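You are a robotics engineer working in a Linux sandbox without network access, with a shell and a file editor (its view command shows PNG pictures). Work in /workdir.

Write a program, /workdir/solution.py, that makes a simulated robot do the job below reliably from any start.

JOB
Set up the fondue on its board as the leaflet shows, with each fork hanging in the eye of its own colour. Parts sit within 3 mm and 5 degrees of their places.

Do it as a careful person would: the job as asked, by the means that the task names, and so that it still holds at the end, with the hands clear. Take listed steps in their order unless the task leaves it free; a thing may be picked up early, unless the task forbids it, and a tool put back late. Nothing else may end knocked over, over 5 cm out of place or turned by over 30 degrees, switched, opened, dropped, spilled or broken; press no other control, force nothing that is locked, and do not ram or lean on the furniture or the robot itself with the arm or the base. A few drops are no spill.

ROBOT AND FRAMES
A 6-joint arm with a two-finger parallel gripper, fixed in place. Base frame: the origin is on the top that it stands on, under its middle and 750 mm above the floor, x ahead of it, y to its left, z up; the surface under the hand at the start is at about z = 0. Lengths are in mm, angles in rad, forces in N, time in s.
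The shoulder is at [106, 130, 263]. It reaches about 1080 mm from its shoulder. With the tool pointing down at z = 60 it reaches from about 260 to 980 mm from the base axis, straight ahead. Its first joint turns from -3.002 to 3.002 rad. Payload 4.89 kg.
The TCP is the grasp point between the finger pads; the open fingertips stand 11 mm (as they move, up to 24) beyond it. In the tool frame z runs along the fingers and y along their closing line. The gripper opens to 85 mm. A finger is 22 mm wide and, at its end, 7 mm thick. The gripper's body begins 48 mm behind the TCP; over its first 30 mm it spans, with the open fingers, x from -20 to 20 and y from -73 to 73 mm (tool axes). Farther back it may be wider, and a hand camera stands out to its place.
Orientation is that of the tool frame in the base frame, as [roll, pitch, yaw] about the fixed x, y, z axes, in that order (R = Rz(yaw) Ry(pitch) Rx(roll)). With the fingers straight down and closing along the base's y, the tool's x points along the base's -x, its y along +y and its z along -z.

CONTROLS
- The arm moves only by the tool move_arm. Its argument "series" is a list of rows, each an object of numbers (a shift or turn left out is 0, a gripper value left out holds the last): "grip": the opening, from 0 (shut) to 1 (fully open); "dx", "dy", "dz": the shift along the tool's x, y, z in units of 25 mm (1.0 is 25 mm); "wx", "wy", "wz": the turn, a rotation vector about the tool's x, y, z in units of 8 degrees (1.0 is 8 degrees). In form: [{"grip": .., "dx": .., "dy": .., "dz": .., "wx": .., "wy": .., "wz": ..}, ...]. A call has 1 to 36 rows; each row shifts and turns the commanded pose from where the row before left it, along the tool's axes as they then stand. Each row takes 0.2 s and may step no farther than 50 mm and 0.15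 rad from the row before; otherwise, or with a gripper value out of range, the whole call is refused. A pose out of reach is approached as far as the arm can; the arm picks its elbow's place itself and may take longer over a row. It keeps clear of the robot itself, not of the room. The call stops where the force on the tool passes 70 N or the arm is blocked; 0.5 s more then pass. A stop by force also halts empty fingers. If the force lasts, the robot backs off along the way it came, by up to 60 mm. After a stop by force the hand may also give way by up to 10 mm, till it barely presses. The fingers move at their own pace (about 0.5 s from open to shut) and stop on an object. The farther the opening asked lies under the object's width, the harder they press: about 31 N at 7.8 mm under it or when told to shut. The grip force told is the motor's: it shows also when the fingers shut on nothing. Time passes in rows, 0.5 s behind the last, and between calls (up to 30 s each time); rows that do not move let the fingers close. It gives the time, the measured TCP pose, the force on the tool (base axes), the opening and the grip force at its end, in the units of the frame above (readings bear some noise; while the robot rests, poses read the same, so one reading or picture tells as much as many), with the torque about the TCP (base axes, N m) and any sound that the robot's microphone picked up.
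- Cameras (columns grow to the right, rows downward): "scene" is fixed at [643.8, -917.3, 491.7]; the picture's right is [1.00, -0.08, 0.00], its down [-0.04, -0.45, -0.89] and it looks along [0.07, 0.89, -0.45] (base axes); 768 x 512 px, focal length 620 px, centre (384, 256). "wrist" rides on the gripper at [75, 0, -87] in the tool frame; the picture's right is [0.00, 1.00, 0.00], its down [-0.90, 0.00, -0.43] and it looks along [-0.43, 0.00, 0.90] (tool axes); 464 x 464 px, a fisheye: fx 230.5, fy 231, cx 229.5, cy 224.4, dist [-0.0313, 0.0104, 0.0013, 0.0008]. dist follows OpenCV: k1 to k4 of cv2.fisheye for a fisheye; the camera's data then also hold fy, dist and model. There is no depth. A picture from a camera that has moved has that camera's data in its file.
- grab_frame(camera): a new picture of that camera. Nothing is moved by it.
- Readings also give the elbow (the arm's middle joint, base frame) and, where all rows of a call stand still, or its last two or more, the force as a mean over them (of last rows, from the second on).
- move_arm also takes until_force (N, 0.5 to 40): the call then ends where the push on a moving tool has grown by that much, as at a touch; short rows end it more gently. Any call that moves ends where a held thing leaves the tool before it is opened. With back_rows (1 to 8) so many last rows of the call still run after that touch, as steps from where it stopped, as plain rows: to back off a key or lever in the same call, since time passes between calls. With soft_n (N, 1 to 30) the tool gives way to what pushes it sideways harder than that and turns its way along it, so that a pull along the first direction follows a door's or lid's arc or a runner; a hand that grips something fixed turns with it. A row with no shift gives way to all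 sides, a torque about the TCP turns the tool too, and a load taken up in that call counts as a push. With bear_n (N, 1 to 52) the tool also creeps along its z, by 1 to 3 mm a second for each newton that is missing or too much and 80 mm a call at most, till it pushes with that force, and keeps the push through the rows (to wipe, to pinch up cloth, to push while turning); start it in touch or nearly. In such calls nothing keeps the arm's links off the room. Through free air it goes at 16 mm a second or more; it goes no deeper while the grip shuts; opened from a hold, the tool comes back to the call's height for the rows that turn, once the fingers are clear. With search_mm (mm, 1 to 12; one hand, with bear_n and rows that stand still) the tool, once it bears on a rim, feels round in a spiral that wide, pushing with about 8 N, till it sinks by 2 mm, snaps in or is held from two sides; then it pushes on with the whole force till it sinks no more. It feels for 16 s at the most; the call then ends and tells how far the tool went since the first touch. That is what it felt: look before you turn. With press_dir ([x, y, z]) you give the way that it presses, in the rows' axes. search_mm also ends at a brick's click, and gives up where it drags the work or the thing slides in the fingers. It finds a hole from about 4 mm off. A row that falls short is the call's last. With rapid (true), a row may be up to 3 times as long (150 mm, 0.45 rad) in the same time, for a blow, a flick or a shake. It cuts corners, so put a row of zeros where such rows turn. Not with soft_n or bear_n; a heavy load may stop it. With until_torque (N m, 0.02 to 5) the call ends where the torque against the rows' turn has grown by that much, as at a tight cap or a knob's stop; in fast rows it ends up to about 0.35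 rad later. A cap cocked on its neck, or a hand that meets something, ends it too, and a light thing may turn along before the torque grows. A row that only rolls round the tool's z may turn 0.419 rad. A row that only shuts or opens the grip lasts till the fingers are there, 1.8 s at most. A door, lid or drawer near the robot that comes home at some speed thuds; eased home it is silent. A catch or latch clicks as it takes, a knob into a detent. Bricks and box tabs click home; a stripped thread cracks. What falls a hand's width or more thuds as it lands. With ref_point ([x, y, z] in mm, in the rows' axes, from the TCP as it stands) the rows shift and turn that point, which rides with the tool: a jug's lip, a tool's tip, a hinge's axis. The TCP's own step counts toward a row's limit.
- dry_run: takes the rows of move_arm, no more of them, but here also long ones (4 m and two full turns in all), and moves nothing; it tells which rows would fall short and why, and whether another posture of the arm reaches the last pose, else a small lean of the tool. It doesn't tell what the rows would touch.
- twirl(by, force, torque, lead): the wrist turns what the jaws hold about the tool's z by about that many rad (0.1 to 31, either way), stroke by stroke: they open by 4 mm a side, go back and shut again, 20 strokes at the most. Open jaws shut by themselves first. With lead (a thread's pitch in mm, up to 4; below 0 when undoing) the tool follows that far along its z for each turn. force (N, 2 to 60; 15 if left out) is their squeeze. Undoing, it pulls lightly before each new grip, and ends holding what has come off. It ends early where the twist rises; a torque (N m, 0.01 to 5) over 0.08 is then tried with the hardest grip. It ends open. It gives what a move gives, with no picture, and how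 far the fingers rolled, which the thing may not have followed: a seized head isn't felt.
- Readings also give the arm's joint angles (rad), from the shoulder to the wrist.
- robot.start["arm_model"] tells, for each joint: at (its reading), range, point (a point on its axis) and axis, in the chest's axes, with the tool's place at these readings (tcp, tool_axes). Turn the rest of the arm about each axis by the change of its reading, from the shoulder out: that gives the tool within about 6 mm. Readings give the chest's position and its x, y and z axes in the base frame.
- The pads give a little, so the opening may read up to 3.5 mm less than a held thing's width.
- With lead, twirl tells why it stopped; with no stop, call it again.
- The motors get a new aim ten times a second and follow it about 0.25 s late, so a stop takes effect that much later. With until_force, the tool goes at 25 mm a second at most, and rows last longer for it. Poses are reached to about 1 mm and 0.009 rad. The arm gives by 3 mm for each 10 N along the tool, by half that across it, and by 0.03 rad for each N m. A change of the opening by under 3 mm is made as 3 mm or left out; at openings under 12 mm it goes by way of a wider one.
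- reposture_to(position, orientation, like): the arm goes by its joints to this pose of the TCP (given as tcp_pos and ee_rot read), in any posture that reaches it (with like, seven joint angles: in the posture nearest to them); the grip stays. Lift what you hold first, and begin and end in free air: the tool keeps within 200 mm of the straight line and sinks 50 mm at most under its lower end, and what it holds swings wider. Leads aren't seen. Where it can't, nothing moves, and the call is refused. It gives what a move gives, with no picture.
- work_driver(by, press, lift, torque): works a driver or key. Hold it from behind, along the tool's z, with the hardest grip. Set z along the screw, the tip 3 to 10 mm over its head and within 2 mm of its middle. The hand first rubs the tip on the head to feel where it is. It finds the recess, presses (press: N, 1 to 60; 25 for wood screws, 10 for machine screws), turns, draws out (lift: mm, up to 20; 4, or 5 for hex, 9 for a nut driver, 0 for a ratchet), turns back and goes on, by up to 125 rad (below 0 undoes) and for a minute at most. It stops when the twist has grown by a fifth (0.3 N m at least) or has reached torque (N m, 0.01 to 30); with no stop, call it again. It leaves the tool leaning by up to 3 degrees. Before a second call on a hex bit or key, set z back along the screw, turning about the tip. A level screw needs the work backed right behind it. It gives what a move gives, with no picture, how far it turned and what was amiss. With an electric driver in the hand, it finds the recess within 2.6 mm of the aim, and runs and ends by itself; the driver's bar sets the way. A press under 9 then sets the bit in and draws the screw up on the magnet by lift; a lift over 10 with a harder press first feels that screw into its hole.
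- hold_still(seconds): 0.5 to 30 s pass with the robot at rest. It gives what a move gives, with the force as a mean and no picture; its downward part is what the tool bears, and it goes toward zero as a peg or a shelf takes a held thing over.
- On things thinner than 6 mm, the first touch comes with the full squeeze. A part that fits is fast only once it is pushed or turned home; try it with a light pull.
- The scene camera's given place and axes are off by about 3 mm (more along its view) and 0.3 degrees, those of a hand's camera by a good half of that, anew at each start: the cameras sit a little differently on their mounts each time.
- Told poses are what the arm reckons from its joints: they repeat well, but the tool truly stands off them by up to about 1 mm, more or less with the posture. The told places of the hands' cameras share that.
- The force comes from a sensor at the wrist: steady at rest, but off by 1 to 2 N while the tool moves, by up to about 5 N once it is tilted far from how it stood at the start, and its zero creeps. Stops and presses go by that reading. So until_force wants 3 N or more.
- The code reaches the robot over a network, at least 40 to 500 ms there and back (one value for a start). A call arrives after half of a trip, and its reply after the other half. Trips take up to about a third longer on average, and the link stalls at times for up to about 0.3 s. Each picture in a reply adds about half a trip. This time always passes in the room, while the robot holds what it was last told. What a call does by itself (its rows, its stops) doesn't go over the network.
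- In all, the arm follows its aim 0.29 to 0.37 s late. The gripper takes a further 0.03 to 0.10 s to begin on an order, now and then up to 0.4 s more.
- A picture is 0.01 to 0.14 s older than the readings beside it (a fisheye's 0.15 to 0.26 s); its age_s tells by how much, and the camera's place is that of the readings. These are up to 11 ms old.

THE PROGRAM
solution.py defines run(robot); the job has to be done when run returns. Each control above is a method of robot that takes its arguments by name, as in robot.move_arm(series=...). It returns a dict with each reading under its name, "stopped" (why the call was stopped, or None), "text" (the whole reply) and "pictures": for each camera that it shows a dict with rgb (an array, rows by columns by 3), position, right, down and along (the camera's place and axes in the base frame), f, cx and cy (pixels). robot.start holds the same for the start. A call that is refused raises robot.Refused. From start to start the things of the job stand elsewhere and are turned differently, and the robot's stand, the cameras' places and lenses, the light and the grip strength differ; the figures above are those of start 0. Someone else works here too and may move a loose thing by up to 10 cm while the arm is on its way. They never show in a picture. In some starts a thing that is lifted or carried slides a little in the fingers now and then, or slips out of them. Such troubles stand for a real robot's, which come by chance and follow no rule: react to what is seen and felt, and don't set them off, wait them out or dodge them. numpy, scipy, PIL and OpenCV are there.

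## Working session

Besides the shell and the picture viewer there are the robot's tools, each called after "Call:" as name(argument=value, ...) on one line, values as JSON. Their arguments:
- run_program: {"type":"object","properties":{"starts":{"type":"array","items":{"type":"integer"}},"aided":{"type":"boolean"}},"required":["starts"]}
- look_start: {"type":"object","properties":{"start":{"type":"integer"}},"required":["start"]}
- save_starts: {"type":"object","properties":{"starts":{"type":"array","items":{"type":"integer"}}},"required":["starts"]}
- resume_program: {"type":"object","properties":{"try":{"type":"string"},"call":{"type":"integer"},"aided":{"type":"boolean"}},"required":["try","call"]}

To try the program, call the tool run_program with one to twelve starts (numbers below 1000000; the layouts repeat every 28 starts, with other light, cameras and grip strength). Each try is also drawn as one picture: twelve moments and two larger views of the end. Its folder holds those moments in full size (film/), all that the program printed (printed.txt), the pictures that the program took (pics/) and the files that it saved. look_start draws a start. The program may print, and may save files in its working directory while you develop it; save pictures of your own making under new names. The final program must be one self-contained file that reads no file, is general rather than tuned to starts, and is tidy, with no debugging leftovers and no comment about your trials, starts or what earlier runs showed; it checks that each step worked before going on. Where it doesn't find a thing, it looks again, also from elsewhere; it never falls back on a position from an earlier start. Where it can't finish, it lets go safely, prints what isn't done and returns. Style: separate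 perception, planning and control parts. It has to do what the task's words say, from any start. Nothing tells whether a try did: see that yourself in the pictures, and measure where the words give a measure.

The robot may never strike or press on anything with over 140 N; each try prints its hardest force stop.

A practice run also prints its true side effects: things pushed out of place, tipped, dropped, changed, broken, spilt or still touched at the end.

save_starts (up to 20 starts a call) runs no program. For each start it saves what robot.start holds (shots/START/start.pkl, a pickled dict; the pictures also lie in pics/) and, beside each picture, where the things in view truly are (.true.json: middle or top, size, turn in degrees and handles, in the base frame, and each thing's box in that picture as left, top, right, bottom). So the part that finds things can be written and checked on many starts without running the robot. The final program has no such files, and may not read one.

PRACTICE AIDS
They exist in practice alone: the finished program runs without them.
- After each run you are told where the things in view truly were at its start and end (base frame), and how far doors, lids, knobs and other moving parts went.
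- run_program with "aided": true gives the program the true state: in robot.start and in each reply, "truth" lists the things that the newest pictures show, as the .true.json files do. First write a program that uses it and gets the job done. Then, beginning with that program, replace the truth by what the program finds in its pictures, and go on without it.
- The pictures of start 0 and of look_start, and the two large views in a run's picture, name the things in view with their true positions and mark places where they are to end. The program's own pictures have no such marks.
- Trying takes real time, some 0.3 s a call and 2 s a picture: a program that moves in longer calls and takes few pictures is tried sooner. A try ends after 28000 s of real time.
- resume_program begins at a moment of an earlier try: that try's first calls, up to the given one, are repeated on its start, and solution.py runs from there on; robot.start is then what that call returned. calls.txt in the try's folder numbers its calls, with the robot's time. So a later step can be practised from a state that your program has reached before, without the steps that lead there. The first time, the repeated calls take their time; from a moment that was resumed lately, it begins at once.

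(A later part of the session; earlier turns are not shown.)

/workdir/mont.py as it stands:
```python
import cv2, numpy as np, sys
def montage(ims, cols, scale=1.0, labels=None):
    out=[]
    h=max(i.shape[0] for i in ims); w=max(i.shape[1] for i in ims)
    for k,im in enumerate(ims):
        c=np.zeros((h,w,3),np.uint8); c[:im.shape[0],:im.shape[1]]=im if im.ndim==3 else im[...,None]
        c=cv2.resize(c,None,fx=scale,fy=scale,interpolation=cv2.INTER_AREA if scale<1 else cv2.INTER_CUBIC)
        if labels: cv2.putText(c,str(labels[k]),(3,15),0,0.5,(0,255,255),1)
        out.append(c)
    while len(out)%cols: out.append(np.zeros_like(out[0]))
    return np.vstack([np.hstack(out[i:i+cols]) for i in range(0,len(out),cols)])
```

View /workdir/v/sc0.png

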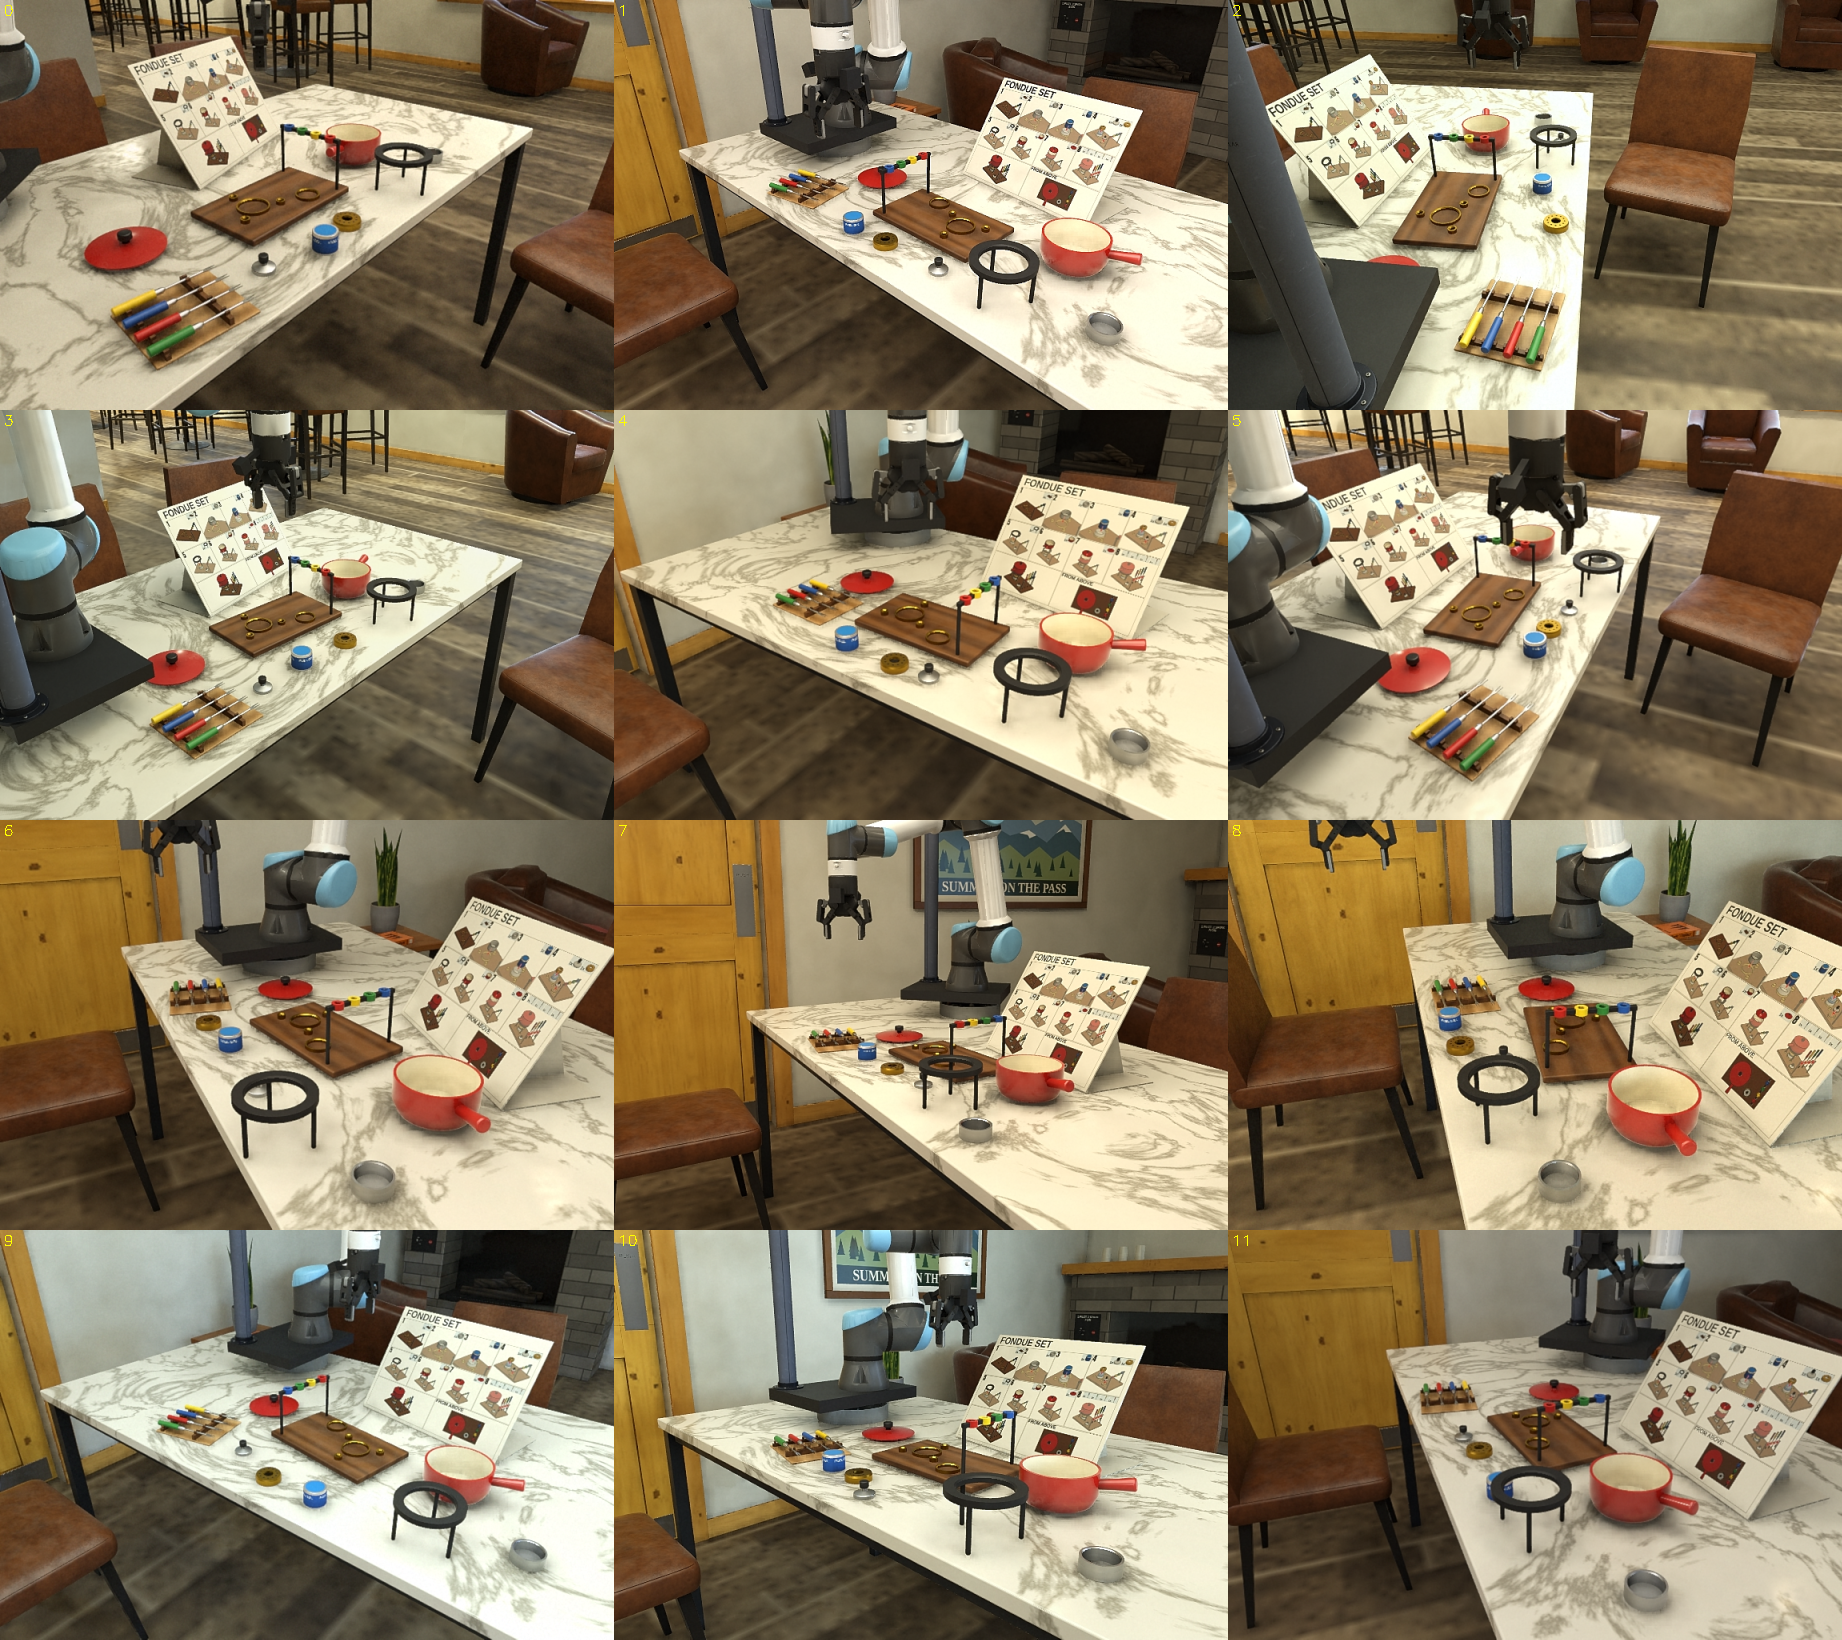

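```bash
cd /workdir; python3 -c "
import json
for i in (4,10,12,18):
    t=json.load(open(f'shots/{i}/pics/000_scene.true.json'))['things']
    print([x for x in t if 'leaf' in x['name']])
"
cat > base.py <<'E'
import numpy as np, cv2, pickle, json
from scipy.spatial.transform import Rotation as Rot
np.set_printoptions(precision=2, suppress=True, linewidth=160)
def unit(v):
    v=np.asarray(v,float); return v/np.linalg.norm(v)
def rz(a): return Rot.from_euler('z',a).as_matrix()
class Arm:
    def __init__(s,robot):
        s.r=robot; s.last=robot.start; s.shots=[]
    @property
    def p(s): return np.array(s.last['tcp_pos'],float)
    @property
    def R(s): return Rot.from_euler('xyz',s.last['ee_rot']).as_matrix()
    def rows(s,p0,R0,p1,R1,step=45,turn=0.14):
        rv=Rot.from_matrix(R0.T@R1).as_rotvec()
        n=max(1,int(np.ceil(max(np.linalg.norm(p1-p0)/step,np.linalg.norm(rv)/turn))))
        out=[]
        for i in range(n):
            Ri=R0@Rot.from_rotvec(rv*i/n).as_matrix()
            d=Ri.T@(p1-p0)/n/25; w=np.degrees(rv/n)/8
            out.append(dict(dx=float(d[0]),dy=float(d[1]),dz=float(d[2]),wx=float(w[0]),wy=float(w[1]),wz=float(w[2])))
        return out
    def go(s,p,R=None,grip=None,step=45,turn=0.14,**kw):
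        p=np.array(p,float); R=s.R if R is None else R
        rows=s.rows(s.p,s.R,p,R,step,turn)
        if grip is not None: rows[0]['grip']=grip
        for i in range(0,len(rows),36):
            s.last=s.r.move_arm(series=rows[i:i+36],**kw)
            if s.last['stopped']: break
        print('go',p,'err',s.p-p,'rot',np.degrees(Rot.from_matrix(s.R@R.T).as_rotvec()),'F',s.last['contact_force'],'gap',s.last['finger_gap'],s.last['stopped'],'pics',list(s.last.get('pictures',{})))
        return s.last
    def grip(s,g):
        s.last=s.r.move_arm(series=[dict(grip=g)]); print('grip',s.last['finger_gap'],s.last['finger_force'],s.last['contact_force'])
    def snap(s,cam='wrist'):
        r=s.r.grab_frame(camera=cam); pic=r['pictures'][cam]
        s.shots.append(dict(pic=pic,cam=cam,p=s.p,R=s.R,truth=r.get('truth')))
        return pic
    def save(s): pickle.dump(s.shots,open('shots.pkl','wb'))
CAM_P=np.array([75,0,-87.]); CAM_R=np.array([[0,1,0],[-0.903,0,-0.4296],[-0.4296,0,0.903]]).T
def cam_pose(pos,along,down):
    a=unit(along); d=unit(np.array(down)-a*np.dot(a,down)); r=np.cross(d,a)
    R=np.column_stack([r,d,a])@CAM_R.T
    return np.array(pos)-R@CAM_P,R
def down(yaw): return rz(yaw)@np.diag([-1.,1,-1])
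E
cat > e1.py <<'E'
def run(robot):
    a=Arm(robot)
    T={t['name']:t for t in robot.start['truth']} if isinstance(robot.start['truth'],list) else robot.start['truth']
    print(robot.start['truth'])
    c=np.array([608,115,132.]); yaw=np.radians(-8)
    u=rz(yaw)@[1,0,0]; back=rz(yaw)@[0,1,0]
    up=unit(back*np.cos(np.radians(60))+np.array([0,0,1])*np.sin(np.radians(60))); n=np.cross(u,up)
    c=c-back*20
    a.go([450,-150,330])
    for du,dv,dist in [(0,0,260),(-130,80,190),(0,80,190),(130,80,190),(130,0,190),(0,0,190),(-130,0,190),(-90,-50,190),(90,-50,190)]:
        p,R=cam_pose(c+u*du+up*dv+n*dist,-n,-up)
        a.go(p,R); a.snap()
    a.snap('scene')
    print(a.last['text'])
    a.save()
E
cat base.py e1.py > solution.py
```

```text
[{'name': 'leaflet', 'centre': [548.0, 366.0, 133.0], 'size': [420.0, 193.0, 265.0], 'yaw': 34.0, 'tilt': 0, 'foot_top_z': [0.0, 265.0], 'box': [458, 81, 719, 287]}]
[{'name': 'leaflet', 'centre': [608.0, 115.0, 133.0], 'size': [420.0, 193.0, 265.0], 'yaw': -8.0, 'tilt': 0, 'foot_top_z': [0.0, 265.0], 'box': [427, 131, 665, 311]}]
[{'name': 'leaflet', 'centre': [677.0, 195.0, 133.0], 'size': [420.0, 193.0, 265.0], 'yaw': -1.0, 'tilt': 0, 'foot_top_z': [0.0, 265.0], 'box': [452, 97, 718, 337]}]
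[{'name': 'leaflet', 'centre': [677.0, 200.0, 133.0], 'size': [420.0, 193.0, 265.0], 'yaw': -2.0, 'tilt': 0, 'foot_top_z': [0.0, 265.0], 'box': [437, 86, 704, 297]}]
```

Call:
run_program(starts=[10], aided=true)

```text
start 10: the program ran to its end; ended at 24 s after 20 calls; force stops 4, the hardest at 116 N; side effects: none; picture: runs/004_start10/film.png
truly, at the start (base frame, mm): fondue board middle [539.0, -148.0, 68.0], turned 0.0 degrees; burner cup middle [989.0, -322.0, 12.0], turned -74.0 degrees; fuel tin middle [387.0, -338.0, 20.0], turned -15.0 degrees; flame ring middle [470.0, -335.0, 8.0], turned 114.0 degrees; snuffer middle [551.0, -383.0, 16.0], turned -149.0 degrees; iron stand middle [817.0, -358.0, 43.0], turned 77.0 degrees; fondue pot middle [849.0, -145.0, 36.0], turned 106.0 degrees; pot lid middle [250.0, -68.0, 20.0], turned -112.0 degrees; fondue fork middle [216.0, -351.0, 20.0], turned -102.0 degrees; fondue fork middle [223.0, -315.0, 20.0], turned -102.0 degrees; fondue fork middle [230.0, -280.0, 20.0], turned -102.0 degrees; fondue fork middle [238.0, -245.0, 20.0], turned -102.0 degrees; leaflet middle [608.0, 115.0, 133.0], turned -8.0 degrees; fork rest middle [225.0, -297.0, 12.0], turned 168.0 degrees
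truly, at the end (base frame, mm): fondue board middle [382.0, -125.0, 71.0], turned -5.0 degrees; burner cup middle [989.0, -322.0, 12.0], turned -74.0 degrees; fuel tin middle [387.0, -338.0, 20.0], turned -15.0 degrees; flame ring middle [470.0, -335.0, 8.0], turned 114.0 degrees; snuffer middle [551.0, -383.0, 16.0], turned -149.0 degrees; iron stand middle [817.0, -358.0, 43.0], turned 77.0 degrees; fondue pot middle [849.0, -145.0, 36.0], turned 106.0 degrees; pot lid middle [164.0, -65.0, 20.0], turned -99.0 degrees; fondue fork middle [216.0, -351.0, 20.0], turned -102.0 degrees; fondue fork middle [223.0, -315.0, 20.0], turned -102.0 degrees; fondue fork middle [230.0, -280.0, 20.0], turned -102.0 degrees; fondue fork middle [238.0, -245.0, 20.0], turned -102.0 degrees; leaflet middle [608.0, 115.0, 133.0], turned -8.0 degrees
0.0, 265.0]}, {'name': 'fork rest', 'centre': [225.0, -297.0, 12.0], 'size': [170.0, 144.0, 24.0], 'yaw': 168.0, 'tilt': 0, 'foot_top_z': [0.0, 24.0]}]
go [ 450. -150.  330.] err [0.2 0.  0.4] rot [ 0.11 -0.    0.  ] F [-0.2, -0.1, 0.2] gap 85.2 None pics []
go [585.12 -47.8  180.33] err [ 0.18 -0.7  -0.63] rot [-0.2   0.26  0.07] F [-5.0, 0.9, 5.9] gap 85.2 None pics []
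go [470.39  69.93 214.61] err [-0.29  0.27 -0.41] rot [ 0.25 -0.22  0.02] F [-4.0, 0.6, 5.1] gap 85.2 None pics []
go [599.12  51.84 214.61] err [ 0.28  0.66 -0.11] rot [-0.2  -0.08  0.13] F [-5.0, 1.0, 5.6] gap 85.2 None pics []
go [727.86  33.75 214.61] err [-0.46 -0.55  0.69] rot [-0.13 -0.02  0.24] F [-4.6, 1.0, 5.4] gap 85.2 None pics []
go [722.29  -5.86 145.33] err [0.31 0.16 1.27] rot [ 0.15 -0.06 -0.62] F [-4.0, 1.7, 5.8] gap 85.2 None pics []
go [593.56  12.23 145.33] err [13.14 -3.73 -0.13] rot [-1.15  0.14  0.53] F [-4.7, 1.2, 4.8] gap 85.2 stopped in row 3: the force on the tool passed its limit at 70 N (the readings are from after the stop); the commanded pose is now the measured one pics []
go [464.82  30.32 145.33] err [ 59.38 -12.32   5.37] rot [-7.5  -1.08 12.6 ] F [-1.6, -0.2, 6.2] gap 85.2 stopped in row 4: the force on the tool passed its limit at 116 N (the readings are from after the stop); the commanded pose is now the measured one pics []
go [500.95  -0.   102.02] err [30.35 13.   42.48] rot [-6.01 -1.22  7.35] F [-3.7, 0.6, 4.4] gap 85.2 stopped in row 2: the force on the tool passed its limit at 104 N (the readings are from after the stop); the commanded pose is now the measured one pics []
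go [679.2  -25.05 102.02] err [-48.9   17.25  30.78] rot [-7.26  3.84  0.37] F [-4.7, 2.0, 5.8] gap 85.2 stopped in row 4: the force on the tool passed its limit at 79 N (the readings are from after the stop); the commanded pose is now the measured one pics []
clock: 22.7
tcp_pos: [630.3, -7.8, 132.8]
ee_rot: [-2.915, -1.351, 1.213]
contact_force: [-4.7, 2.0, 5.8]
wrist_torque: [-0.85, -0.06, -0.71]
finger_gap: 85.2
finger_force: 0.1
joint angles: [-0.649, 0.738, 0.0, 1.709, 1.288, 0.562, 0.405]
elbow: [292.1, -167.9, 576.9]
joints allow a turn about the tool's z of: [2.618, -3.316]
chest position: [0.4, -0.1, 263.0]
chest axes: [[1.0, -0.0003, -0.0001], [0.0003, 1.0, 0.0], [0.0001, 0.0, 1.0]]
stops so far: 4, the hardest at 116 N
stopped in row 4: the force on the tool passed its limit at 79 N (the readings are from after the stop); the commanded pose is now the measured one
```

```bash
cd /workdir; ls runs/004_start10 runs/004_start10/*/; cat runs/004_start10/calls.txt | cut -c1-200 | head; python3 -c "
from mont import *
import pickle
S=pickle.load(open('runs/004_start10/shots.pkl','rb'))
def und(p,f=420,n=700):
    K=np.array([[p['f'],0,p['cx']],[0,p['fy'],p['cy']],[0,0,1]])
    m=cv2.fisheye.initUndistortRectifyMap(K,np.array(p['dist']),np.eye(3),np.array([[f,0,n/2],[0,f,n/2],[0,0,1]]),(n,n),cv2.CV_32FC1)
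    return cv2.remap(p['rgb'][...,::-1],*m,cv2.INTER_CUBIC)
cv2.imwrite('v/a.png',montage([und(s['pic'],700) for s in S[:6]],3))
"
```

```text
runs/004_start10:
calls.txt
film
film.png
pics
printed.txt
shots.pkl
solution.py

runs/004_start10/film/:
00_0s.png
01_0s.png
02_6s.png
03_6s.png
04_12s.png
05_12s.png
06_19s.png
07_19s.png
08_24s.png
09_24s.png
10_24s.png
11_24s.png

runs/004_start10/pics/:
000_scene.json
000_scene.png
000_wrist.json
000_wrist.png
004_wrist.json
004_wrist.png
006_wrist.json
006_wrist.png
008_wrist.json
008_wrist.png
011_wrist.json
011_wrist.png
013_wrist.json
013_wrist.png
015_wrist.json
015_wrist.png
018_wrist.json
018_wrist.png
020_wrist.json
020_wrist.png
022_wrist.json
022_wrist.png
023_scene.json
023_scene.png
1 1.6 s move_arm
2 5.8 s move_arm
3 6.1 s grab_frame
4 8.1 s move_arm
5 8.5 s grab_frame
6 10.4 s move_arm
7 10.8 s grab_frame
8 12.5 s move_arm
9 12.8 s grab_frame
10 14.3 s move_arm
```

View /workdir/v/a.png

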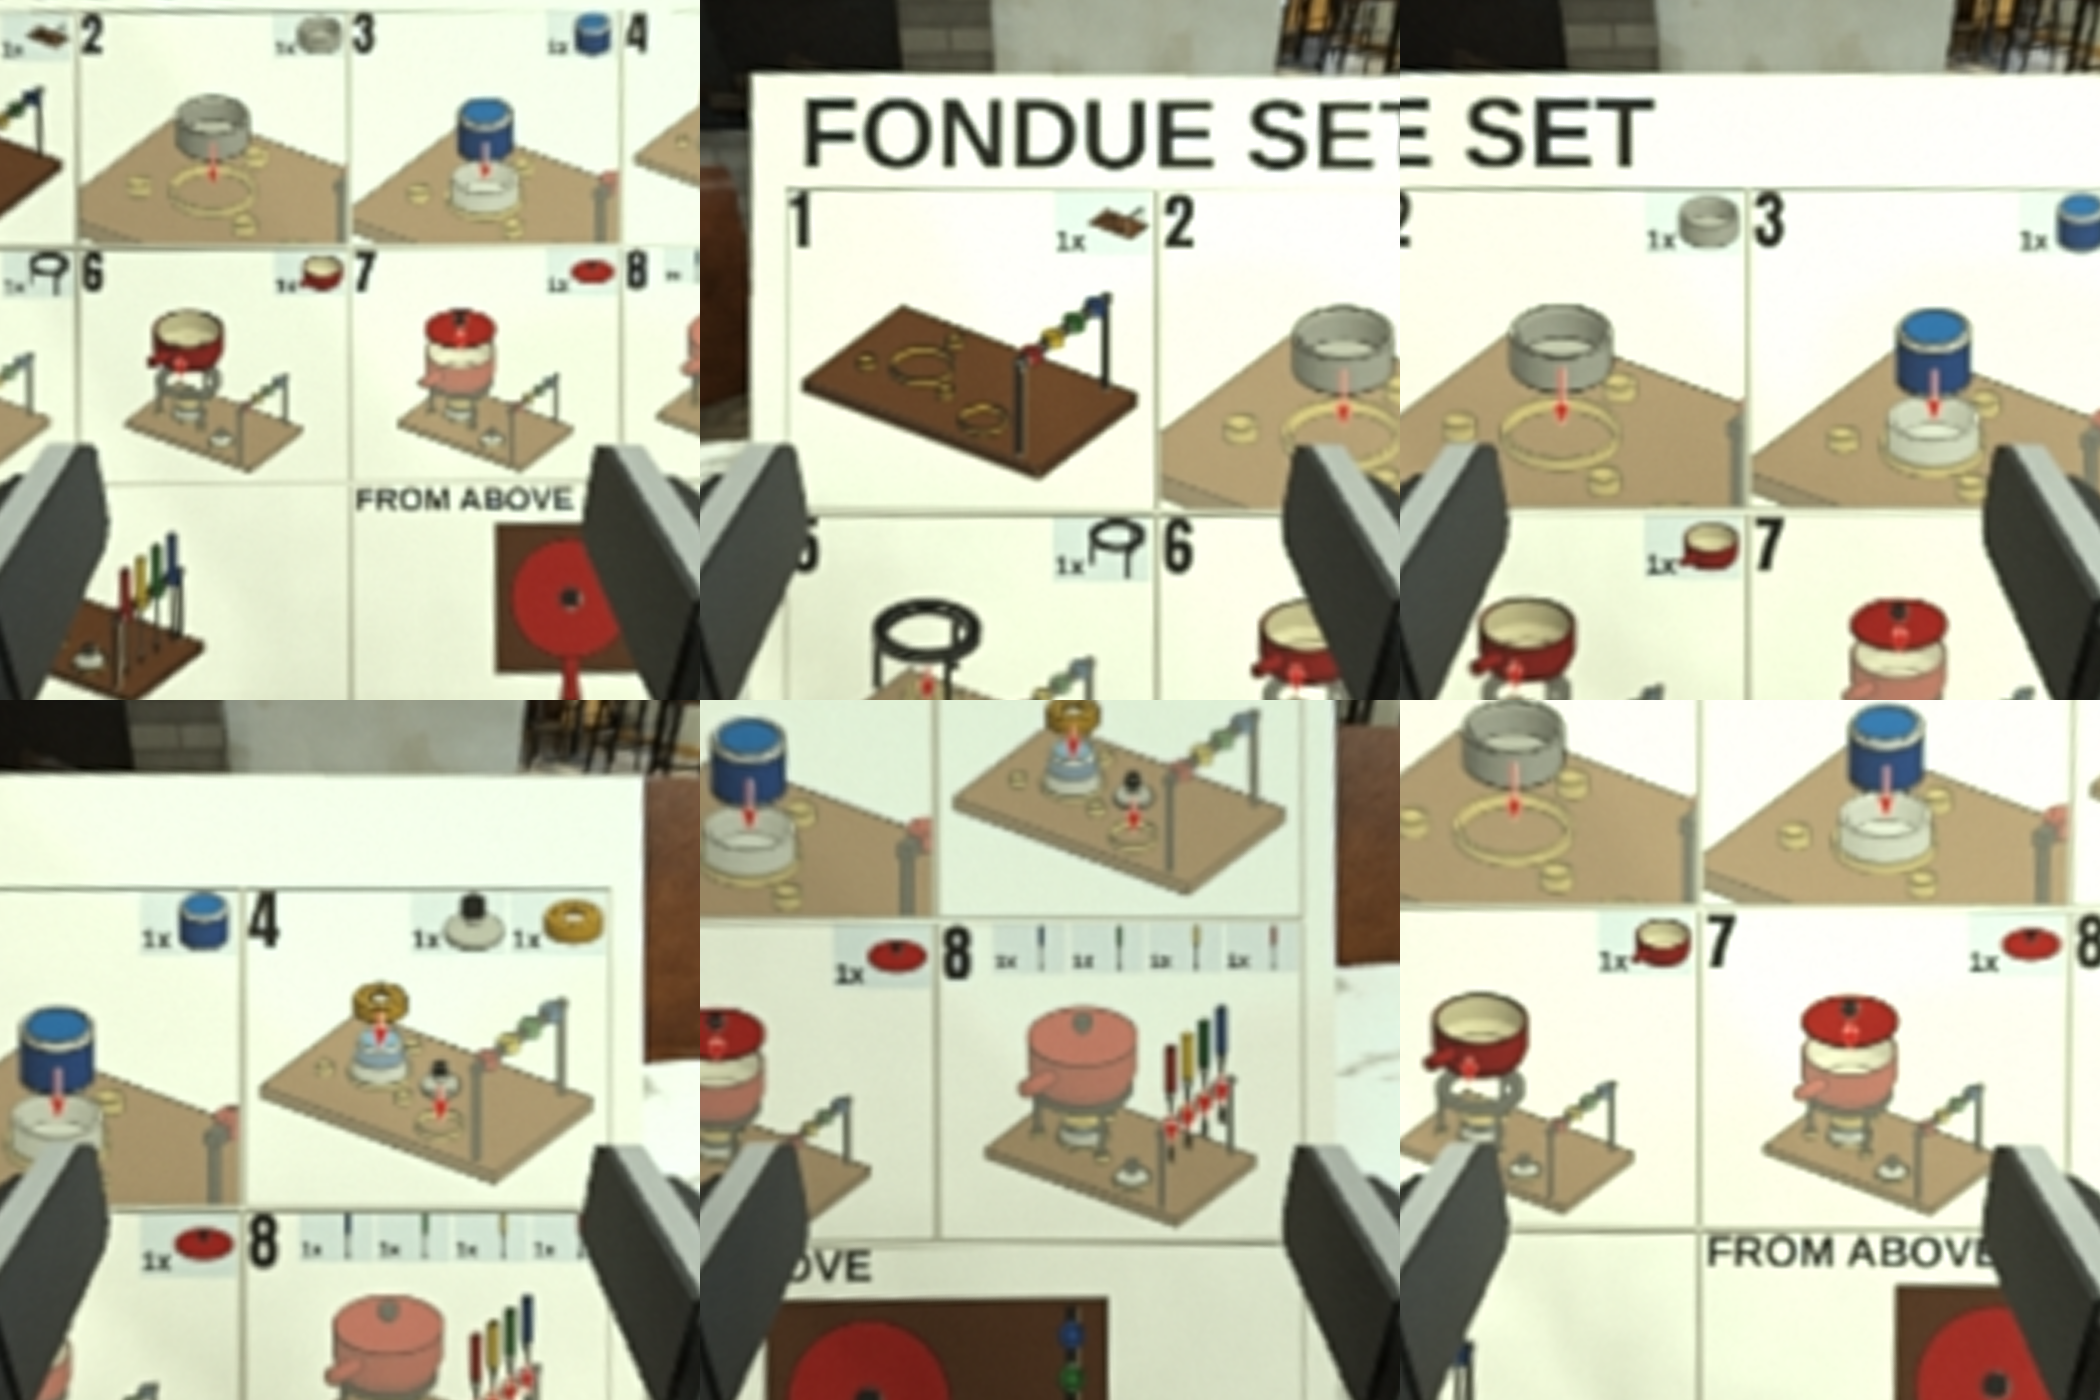

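View /workdir/runs/004_start10/film.png

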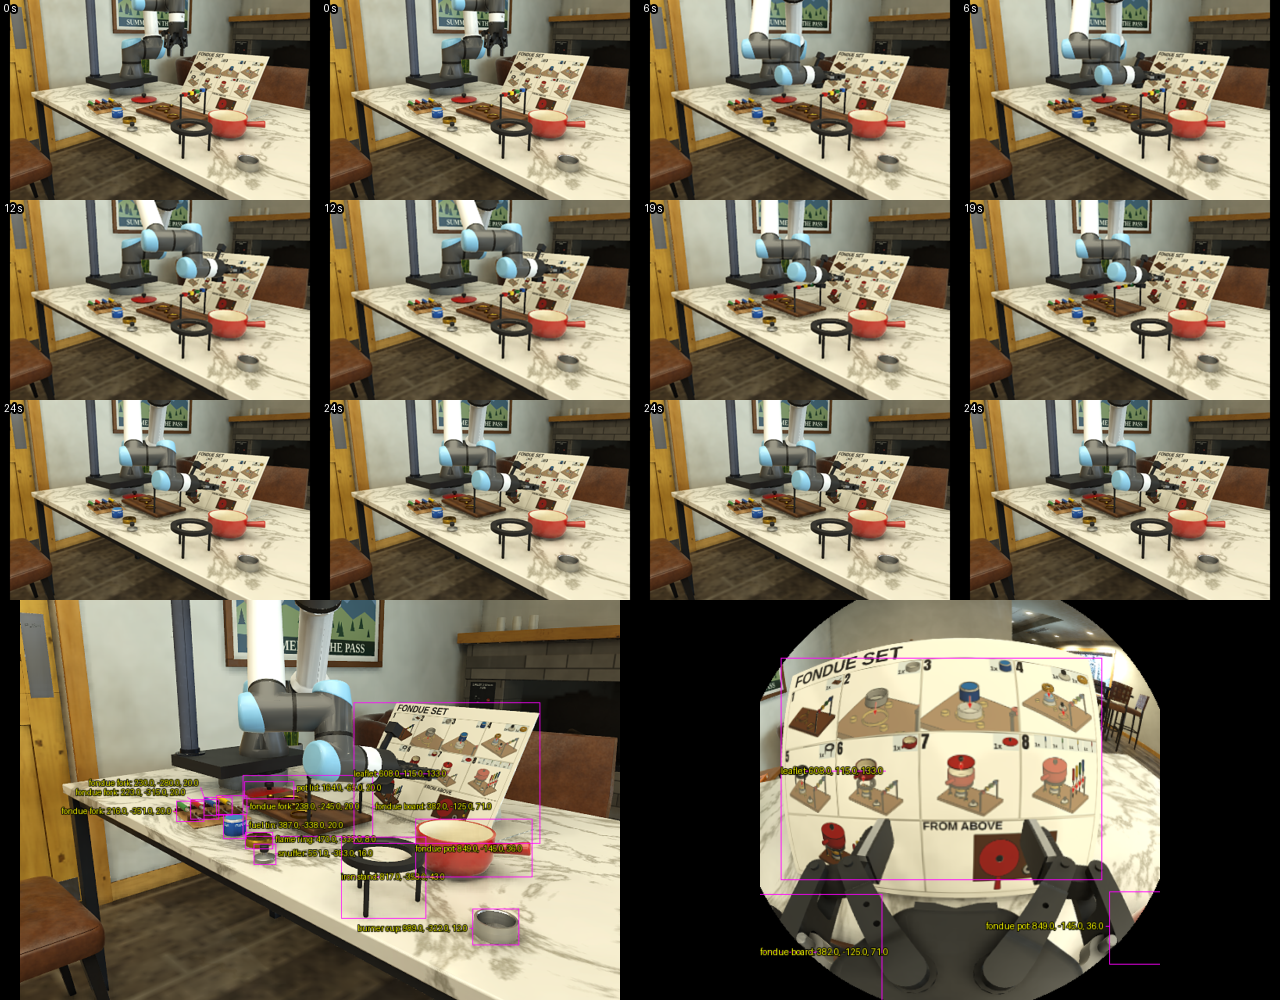

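```bash
cd /workdir; cat > kin0.py <<'E'
from base import *
def ry(a): return Rot.from_euler('y',a).as_matrix()
def rx(a): return Rot.from_euler('x',a).as_matrix()
B=np.array([60,0,263.])
def fk(q):
    q1,q2,q3,q4,q5,q6=q
    e=np.array([np.cos(q1),np.sin(q1),0]); n=np.array([-e[1],e[0],0]); Z=np.array([0,0,1.])
    a=q2+q3-q4
    el=B+425*(np.sin(q2)*e+np.cos(q2)*Z); w1=el+392*(np.sin(q2+q3)*e+np.cos(q2+q3)*Z)
    R=rz(q1)@ry(a)@rx(np.pi/2-q5)@np.diag([-1.,1,-1])@rz(q6)
    W=w1+134*n+100*(np.cos(a)*e-np.sin(a)*Z)
    return W+242*R[:,2],R
def ik(p,R,s5=1):
    W=p-242*R[:,2]-B; r=np.hypot(*W[:2])
    if r<134: return None
    q1=np.arctan2(W[1],W[0])-np.arcsin(134/r)
    e=np.array([np.cos(q1),np.sin(q1),0]); n=np.array([-e[1],e[0],0])
    q5=s5*np.arccos(np.clip(n@R[:,2],-1,1)); u=(R[:,2]-np.cos(q5)*n)/np.sin(q5)
    a=np.arctan2(-u@e,-u[2])
    x=W@e-100*np.cos(a); z=W[2]+100*np.sin(a)
    c=(x*x+z*z-425**2-392**2)/(2*425*392)
    if abs(c)>1: return None
    q3=np.arccos(c); q2=np.arctan2(x,z)-np.arctan2(392*np.sin(q3),425+392*c)
    M=(rz(q1)@ry(a)@rx(np.pi/2-q5)@np.diag([-1.,1,-1])).T@R
    q4=(q2+q3-a+1.3)%(2*np.pi)-1.3
    return np.array([q1,q2,q3,q4,q5,np.arctan2(M[1,0],M[0,0])])
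if __name__=='__main__':
  for i in range(28):
    d=pickle.load(open(f'shots/{i}/start.pkl','rb')); m=d['arm_model']
    q=np.delete(m['at'],2); p,R=fk(q)
    t={x['name']:x for x in json.load(open(f'shots/{i}/pics/000_scene.true.json'))['things']}
    c=np.array(t['burner cup']['centre']); az=np.arctan2(c[1],c[0]-60)
    best=[]
    for tilt in range(0,70,5):
        for da in range(-40,41,5):
            Rr=rz(az+np.radians(da))@ry(-np.radians(tilt))@np.diag([-1.,1,-1])
            th=np.radians(tilt); corner=Rr@np.array([11,0,19.])
            qq=ik(np.array([c[0],c[1],7])-corner,Rr)
            if qq is not None: best.append((tilt,-round(qq[2],2),da))
    cs=np.array(t['iron stand']['centre']);cp=np.array(t['fondue pot']['centre'])
    print(i,m['point'][0],d['chest position'],p-d['tcp_pos'],np.abs(ik(p,R)-q).max().round(4),'cup r',np.hypot(c[0]-60,c[1]).round(),min(best) if best else None,min(best,key=lambda b:b[1]) if best else None,'stand',np.hypot(cs[0]-60,cs[1]).round(),'pot',np.hypot(cp[0]-60,cp[1]).round())
E
python3 kin0.py | sed 's/np.float64//g'
```

```text
0 [60.0, 0.0, 0.0] [0.1, -0.1, 262.8] [-0.11 -0.12 -0.11] 0.0 cup r 1030.0 (30, (-0.13), 0) (55, (-0.65), 0) stand 887.0 pot 820.0
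1 [60.0, 0.0, 0.0] [0.1, -0.1, 263.0] [0.06 0.15 0.01] 0.0 cup r 1026.0 (30, (-0.23), 0) (55, (-0.68), 0) stand 856.0 pot 888.0
2 [60.0, 0.0, 0.0] [0.0, 0.1, 263.0] [0.01 0.08 0.14] 0.0 cup r 1001.0 (25, (-0.39), 0) (55, (-0.84), 0) stand 764.0 pot 802.0
3 [60.0, 0.0, 0.0] [-0.1, -0.1, 263.0] [ 0.05 -0.12  0.1 ] 0.0 cup r 954.0 (10, (-0.24), -5) (55, (-1.09), 0) stand 799.0 pot 810.0
4 [60.0, 0.0, 0.0] [0.0, -0.0, 263.0] [-0.    0.05  0.13] 0.0 cup r 1047.0 (40, (-0.29), 0) (55, (-0.5), 0) stand 902.0 pot 822.0
5 [60.0, 0.0, 0.0] [-0.0, -0.1, 263.0] [ 0.08 -0.02 -0.25] 0.0 cup r 870.0 (0, (-0.7), -40) (50, (-1.43), 0) stand 770.0 pot 769.0
6 [60.0, 0.0, 0.0] [0.1, -0.0, 263.0] [-0.15 -0.31 -0.13] 0.0 cup r 932.0 (5, (-0.26), 0) (55, (-1.19), 0) stand 815.0 pot 818.0
7 [60.0, 0.0, 0.0] [0.1, -0.1, 263.0] [-0.05 -0.27  0.05] 0.0 cup r 1040.0 (35, (-0.22), 0) (55, (-0.57), 0) stand 882.0 pot 857.0
8 [60.0, 0.0, 0.0] [-0.2, -0.1, 262.9] [-0.13  0.03  0.14] 0.0 cup r 873.0 (0, (-0.67), -40) (55, (-1.42), 0) stand 741.0 pot 768.0
9 [60.0, 0.0, 0.0] [-0.1, 0.1, 263.0] [-0.21 -0.1  -0.06] 0.0 cup r 1039.0 (35, (-0.22), 0) (55, (-0.57), 0) stand 938.0 pot 843.0
10 [60.0, 0.0, 0.0] [-0.0, 0.1, 263.0] [ 0.13 -0.14 -0.01] 0.0 cup r 983.0 (20, (-0.39), -5) (55, (-0.94), 0) stand 837.0 pot 802.0
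11 [60.0, 0.0, 0.0] [-0.1, 0.1, 263.0] [ 0.18 -0.11 -0.07] 0.0 cup r 1046.0 (40, (-0.31), 0) (55, (-0.52), 0) stand 922.0 pot 842.0
12 [60.0, 0.0, 0.0] [0.0, -0.0, 262.9] [-0.17  0.18  0.03] 0.0 cup r 980.0 (15, (-0.03), 0) (55, (-0.96), 0) stand 819.0 pot 875.0
13 [60.0, 0.0, 0.0] [-0.0, 0.1, 263.0] [-0.05  0.1   0.02] 0.0 cup r 978.0 (15, (-0.15), 0) (55, (-0.97), 0) stand 843.0 pot 813.0
14 [60.0, 0.0, 0.0] [-0.0, -0.1, 263.0] [0.1  0.03 0.14] 0.0 cup r 965.0 (15, (-0.39), 0) (55, (-1.04), 5) stand 793.0 pot 858.0
15 [60.0, 0.0, 0.0] [-0.1, 0.0, 263.0] [0.01 0.1  0.1 ] 0.0 cup r 917.0 (0, (-0.12), -40) (55, (-1.25), 0) stand 847.0 pot 882.0
16 [60.0, 0.0, 0.0] [0.1, -0.2, 262.9] [ 0.02  0.02 -0.05] 0.0 cup r 1047.0 (40, (-0.3), 5) (55, (-0.51), 0) stand 912.0 pot 838.0
17 [60.0, 0.0, 0.0] [0.1, 0.0, 262.9] [-0.03 -0.17  0.3 ] 0.0 cup r 934.0 (5, (-0.21), -10) (55, (-1.18), 0) stand 862.0 pot 805.0
18 [60.0, 0.0, 0.0] [-0.2, 0.1, 262.9] [ 0.12 -0.07  0.29] 0.0 cup r 982.0 (20, (-0.41), 0) (55, (-0.95), 0) stand 845.0 pot 809.0
19 [60.0, 0.0, 0.0] [-0.0, 0.1, 262.9] [ 0.12 -0.1   0.08] 0.0 cup r 1038.0 (35, (-0.25), 0) (55, (-0.58), 0) stand 931.0 pot 857.0
20 [60.0, 0.0, 0.0] [-0.0, 0.2, 263.2] [ 0.02  0.05 -0.04] 0.0 cup r 1018.0 (30, (-0.36), 0) (55, (-0.73), 0) stand 852.0 pot 879.0
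21 [60.0, 0.0, 0.0] [-0.0, -0.0, 263.0] [-0.11 -0.06  0.04] 0.0 cup r 986.0 (20, (-0.36), 0) (55, (-0.93), 0) stand 849.0 pot 862.0
22 [60.0, 0.0, 0.0] [-0.0, -0.0, 262.8] [-0.08 -0.01  0.15] 0.0 cup r 1027.0 (30, (-0.21), 0) (55, (-0.67), 0) stand 926.0 pot 905.0
23 [60.0, 0.0, 0.0] [-0.1, 0.0, 263.0] [-0.13  0.09 -0.07] 0.0 cup r 1025.0 (30, (-0.25), 0) (55, (-0.69), 0) stand 884.0 pot 860.0
24 [60.0, 0.0, 0.0] [-0.0, 0.2, 263.0] [ 0.09  0.1  -0.03] 0.0 cup r 1014.0 (25, (-0.13), 0) (55, (-0.76), 0) stand 895.0 pot 866.0
25 [60.0, 0.0, 0.0] [0.0, -0.1, 263.0] [ 0.02 -0.11 -0.04] 0.0 cup r 1043.0 (35, (-0.14), 0) (55, (-0.54), 0) stand 907.0 pot 833.0
26 [60.0, 0.0, 0.0] [-0.0, -0.1, 263.3] [-0.16 -0.18  0.05] 0.0 cup r 1044.0 (35, (-0.08), 0) (55, (-0.53), 0) stand 912.0 pot 877.0
27 [60.0, 0.0, 0.0] [-0.1, 0.2, 262.8] [-0.06 -0.26  0.02] 0.0 cup r 1051.0 (40, (-0.21), 0) (55, (-0.46), 0) stand 907.0 pot 855.0
```

```bash
cd /workdir; cat > e2.py <<'E'
def run(robot):
    a=Arm(robot)
    T={t['name'].split()[-1]:np.array(t['centre'],float) for t in robot.start['truth']}
    def view(c,dist,tilt,az,safe=230):
        # camera looks at c; the look direction leans by tilt towards az
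        h=np.array([np.cos(np.radians(az)),np.sin(np.radians(az)),0]); t=np.radians(tilt)
        al=h*np.sin(t)-np.array([0,0,1])*np.cos(t); dn=h*np.cos(t)+np.array([0,0,1])*np.sin(t)
        p,R=cam_pose(c-al*dist,al,dn)
        p=np.array(p)
        if np.linalg.norm(p[:2]-a.p[:2])>90 and a.p[2]<safe:
            a.go([a.p[0],a.p[1],safe])
        a.go([p[0],p[1],max(a.p[2],p[2])],R); a.go(p,R); a.snap()
    for n,top in [('tin',40),('ring',16),('snuffer',31),('cup',24),('stand',86),('pot',72)]:
        c=T[n].copy(); c[2]=top
        big=40 if n in('stand','pot') else 0
        if n=='cup':
            view(c-[30,0,0],170,10,-15); view(c,150,55,-15); continue
        view(c,145+big,0,0); view(c-[0,0,top/2],150+big+top/2,50,0)
    c=T['lid'].copy(); view(c+[20,-20,30],200,0,-30)
    view(c+[0,0,0],210,35,100)
    view(np.array([480,-148,15.]),200,0,0)
    view(np.array([570,-180,15.]),190,0,0)
    view(np.array([480,-148,15.]),200,35,0)
    view(np.array([660,-148,135.]),150,0,0)
    view(np.array([660,-148,135.]),140,50,0)
    view(np.array([660,-148,135.]),140,45,60)
    view(np.array([539,-148,15.]),330,0,0)
    view(np.array([228,-297,20.]),190,0,-50)
    view(np.array([290,-310,20.]),150,0,-50)
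    view(np.array([228,-297,20.]),190,45,-80)
    a.snap('scene')
    a.save()
E
cat base.py e2.py > solution.py
cat >> mont.py <<'E'
def und(p,f=420,n=700,oy=0):
    K=np.array([[p['f'],0,p['cx']],[0,p['fy'],p['cy']],[0,0,1]])
    m=cv2.fisheye.initUndistortRectifyMap(K,np.array(p['dist']),np.eye(3),np.array([[f,0,n/2],[0,f,n/2-oy],[0,0,1]]),(n,n),cv2.CV_32FC1)
    return cv2.remap(p['rgb'][...,::-1],*m,cv2.INTER_CUBIC)
E
```

```text
(no output)
```

Call:
run_program(starts=[10], aided=true)

```text
start 10: the program ran to its end; ended at 129 s after 87 calls; force stops 0; side effects: none; picture: runs/005_start10/film.png
truly, at the start (base frame, mm): fondue board middle [539.0, -148.0, 68.0], turned 0.0 degrees; burner cup middle [989.0, -322.0, 12.0], turned -74.0 degrees; fuel tin middle [387.0, -338.0, 20.0], turned -15.0 degrees; flame ring middle [470.0, -335.0, 8.0], turned 114.0 degrees; snuffer middle [551.0, -383.0, 16.0], turned -149.0 degrees; iron stand middle [817.0, -358.0, 43.0], turned 77.0 degrees; fondue pot middle [849.0, -145.0, 36.0], turned 106.0 degrees; pot lid middle [250.0, -68.0, 20.0], turned -112.0 degrees; fondue fork middle [216.0, -351.0, 20.0], turned -102.0 degrees; fondue fork middle [223.0, -315.0, 20.0], turned -102.0 degrees; fondue fork middle [230.0, -280.0, 20.0], turned -102.0 degrees; fondue fork middle [238.0, -245.0, 20.0], turned -102.0 degrees; leaflet middle [608.0, 115.0, 133.0], turned -8.0 degrees; fork rest middle [225.0, -297.0, 12.0], turned 168.0 degrees
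truly, at the end (base frame, mm): fondue board middle [539.0, -148.0, 68.0], turned 0.0 degrees; burner cup middle [989.0, -322.0, 12.0], turned -74.0 degrees; fuel tin middle [387.0, -338.0, 20.0], turned -15.0 degrees; flame ring middle [470.0, -335.0, 8.0], turned 114.0 degrees; snuffer middle [551.0, -383.0, 16.0], turned -149.0 degrees; iron stand middle [817.0, -358.0, 43.0], turned 77.0 degrees; fondue pot middle [849.0, -145.0, 36.0], turned 106.0 degrees; pot lid middle [250.0, -68.0, 20.0], turned -112.0 degrees; fondue fork middle [216.0, -351.0, 20.0], turned -102.0 degrees; fondue fork middle [223.0, -315.0, 20.0], turned -102.0 degrees; fondue fork middle [230.0, -280.0, 20.0], turned -102.0 degrees; fondue fork middle [238.0, -245.0, 20.0], turned -102.0 degrees; fork rest middle [225.0, -297.0, 12.0], turned 168.0 degrees
-0.19  0.17 -0.  ] F [0.3, 0.0, -2.1] gap 85.2 None pics []
go [ 600.35 -180.     94.22] err [0.35 0.4  0.38] rot [-0.19  0.28 -0.  ] F [0.2, 0.3, -1.4] gap 85.2 None pics []
go [ 600.7 -179.6  230. ] err [-0.6 -0.7  0.6] rot [-0.05 -0.34  0.02] F [0.0, 0.3, -2.1] gap 85.2 None pics []
go [ 453.69 -148.    230.6 ] err [0.21 0.4  0.3 ] rot [ 0.2  -0.13  0.  ] F [0.5, 0.6, 1.3] gap 85.2 None pics []
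go [ 453.69 -148.    105.49] err [-0.79  0.2  -0.39] rot [0.32 0.16 0.09] F [-0.1, 0.7, 1.6] gap 85.2 None pics []
go [ 452.9 -147.8  230. ] err [-0.4  0.5  0. ] rot [-0.11 -0.06 -0.02] F [0.0, 0.5, 0.8] gap 85.2 None pics []
go [ 690.35 -148.    230.  ] err [ 0.15 -0.6  -1.  ] rot [0.03 0.17 0.02] F [-0.1, -0.1, -1.5] gap 85.2 None pics []
go [ 690.35 -148.    174.22] err [ 0.15 -0.8   0.58] rot [-0.19  0.05 -0.12] F [0.2, 0.3, -1.4] gap 85.2 None pics []
go [ 657.13 -148.    177.03] err [0.47 0.3  0.77] rot [ 0.19 -0.14 -0.29] F [-0.3, 1.0, 2.3] gap 85.2 None pics []
go [ 657.13 -148.    177.03] err [-0.13 -0.2  -0.83] rot [-0.08  0.32  0.23] F [-0.2, 0.8, 2.4] gap 85.2 None pics []
go [ 660.4  -147.31  177.12] err [-0.1   0.31 -0.02] rot [ 0.04 -0.24  0.01] F [-1.0, 0.1, 2.7] gap 85.2 None pics []
go [ 660.4  -147.31  177.12] err [-0.1   0.21 -0.02] rot [ 0.04 -0.24 -0.05] F [-0.7, 0.2, 2.6] gap 85.2 None pics []
go [ 660.3 -147.1  230. ] err [ 0.3 -0.1  0. ] rot [-0.1   0.06 -0.  ] F [-0.6, 0.9, 2.4] gap 85.2 None pics []
go [ 569.35 -148.    234.22] err [ 0.35 -0.2   0.68] rot [-0.03  0.28  0.11] F [0.6, 0.4, -2.0] gap 85.2 None pics []
go [ 569.35 -148.    234.22] err [-0.35  0.7  -0.42] rot [-0.03  0.28  0.11] F [0.6, 0.0, -1.8] gap 85.2 None pics []
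go [ 247.51 -320.25  233.8 ] err [-1.11  0.45 -1.7 ] rot [-0.18 -0.6  -0.27] F [-0.1, 0.0, 0.7] gap 85.2 None pics []
go [ 247.51 -320.25   99.22] err [-0.21  0.25 -0.12] rot [ 0.25 -0.03 -0.2 ] F [-1.0, 0.1, 0.8] gap 85.2 None pics []
go [ 309.51 -333.25   99.1 ] err [ 0.59  0.85 -0.4 ] rot [-0.24  0.37  0.39] F [-0.7, -0.1, 0.2] gap 85.2 None pics []
go [ 309.51 -333.25   59.22] err [-0.01 -0.55 -0.42] rot [ 0.09 -0.03 -0.15] F [0.0, 0.0, 1.0] gap 85.2 None pics []
go [ 309.5 -333.8  230. ] err [-0.1  0.3  0.7] rot [-0.18 -0.15  0.06] F [-0.8, -0.2, 0.3] gap 85.2 None pics []
go [ 222.   -262.97  230.7 ] err [-0.1  -0.83  0.3 ] rot [-0.04  0.02 -0.2 ] F [0.9, 0.3, -0.7] gap 85.2 None pics []
go [ 222.   -262.97   97.48] err [-0.1   0.67 86.02] rot [ 0.06  0.1  -0.11] F [0.9, 1.1, -0.7] gap 85.2 None pics []
```

```bash
cd /workdir; awk '{print $0}' runs/005_start10/printed.txt | grep -o "err \[[^]]*\]" | tr -d '[]' | awk '{s=sqrt($2*$2+$3*$3+$4*$4); if (s>2) print NR,$0}'; python3 -c "
from mont import *
import pickle
S=pickle.load(open('runs/005_start10/shots.pkl','rb'))
print(len(S))
cv2.imwrite('v/a.png',montage([und(s['pic'],750,400) for s in S[:8]]+[und(s['pic'],400,400) for s in S[8:12]],4,1,range(12)))
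cv2.imwrite('v/b.png',montage([und(s['pic'],400,400) for s in S[12:24]],4,1,range(12,24)))
"
```

```text
16 err -113.14  -14.53    0.5 
17 err -111.64  -14.13  138.31
22 err 62.05 20.3  -0.6 
23 err 59.35 20.2  66.98
28 err -20.25 -30.1   -0.8 
29 err -20.05 -26.7   72.58
33 err 0.52 1.77 1.  
56 err -1.11  0.45 -1.7 
62 err -0.1   0.67 86.02
25
```

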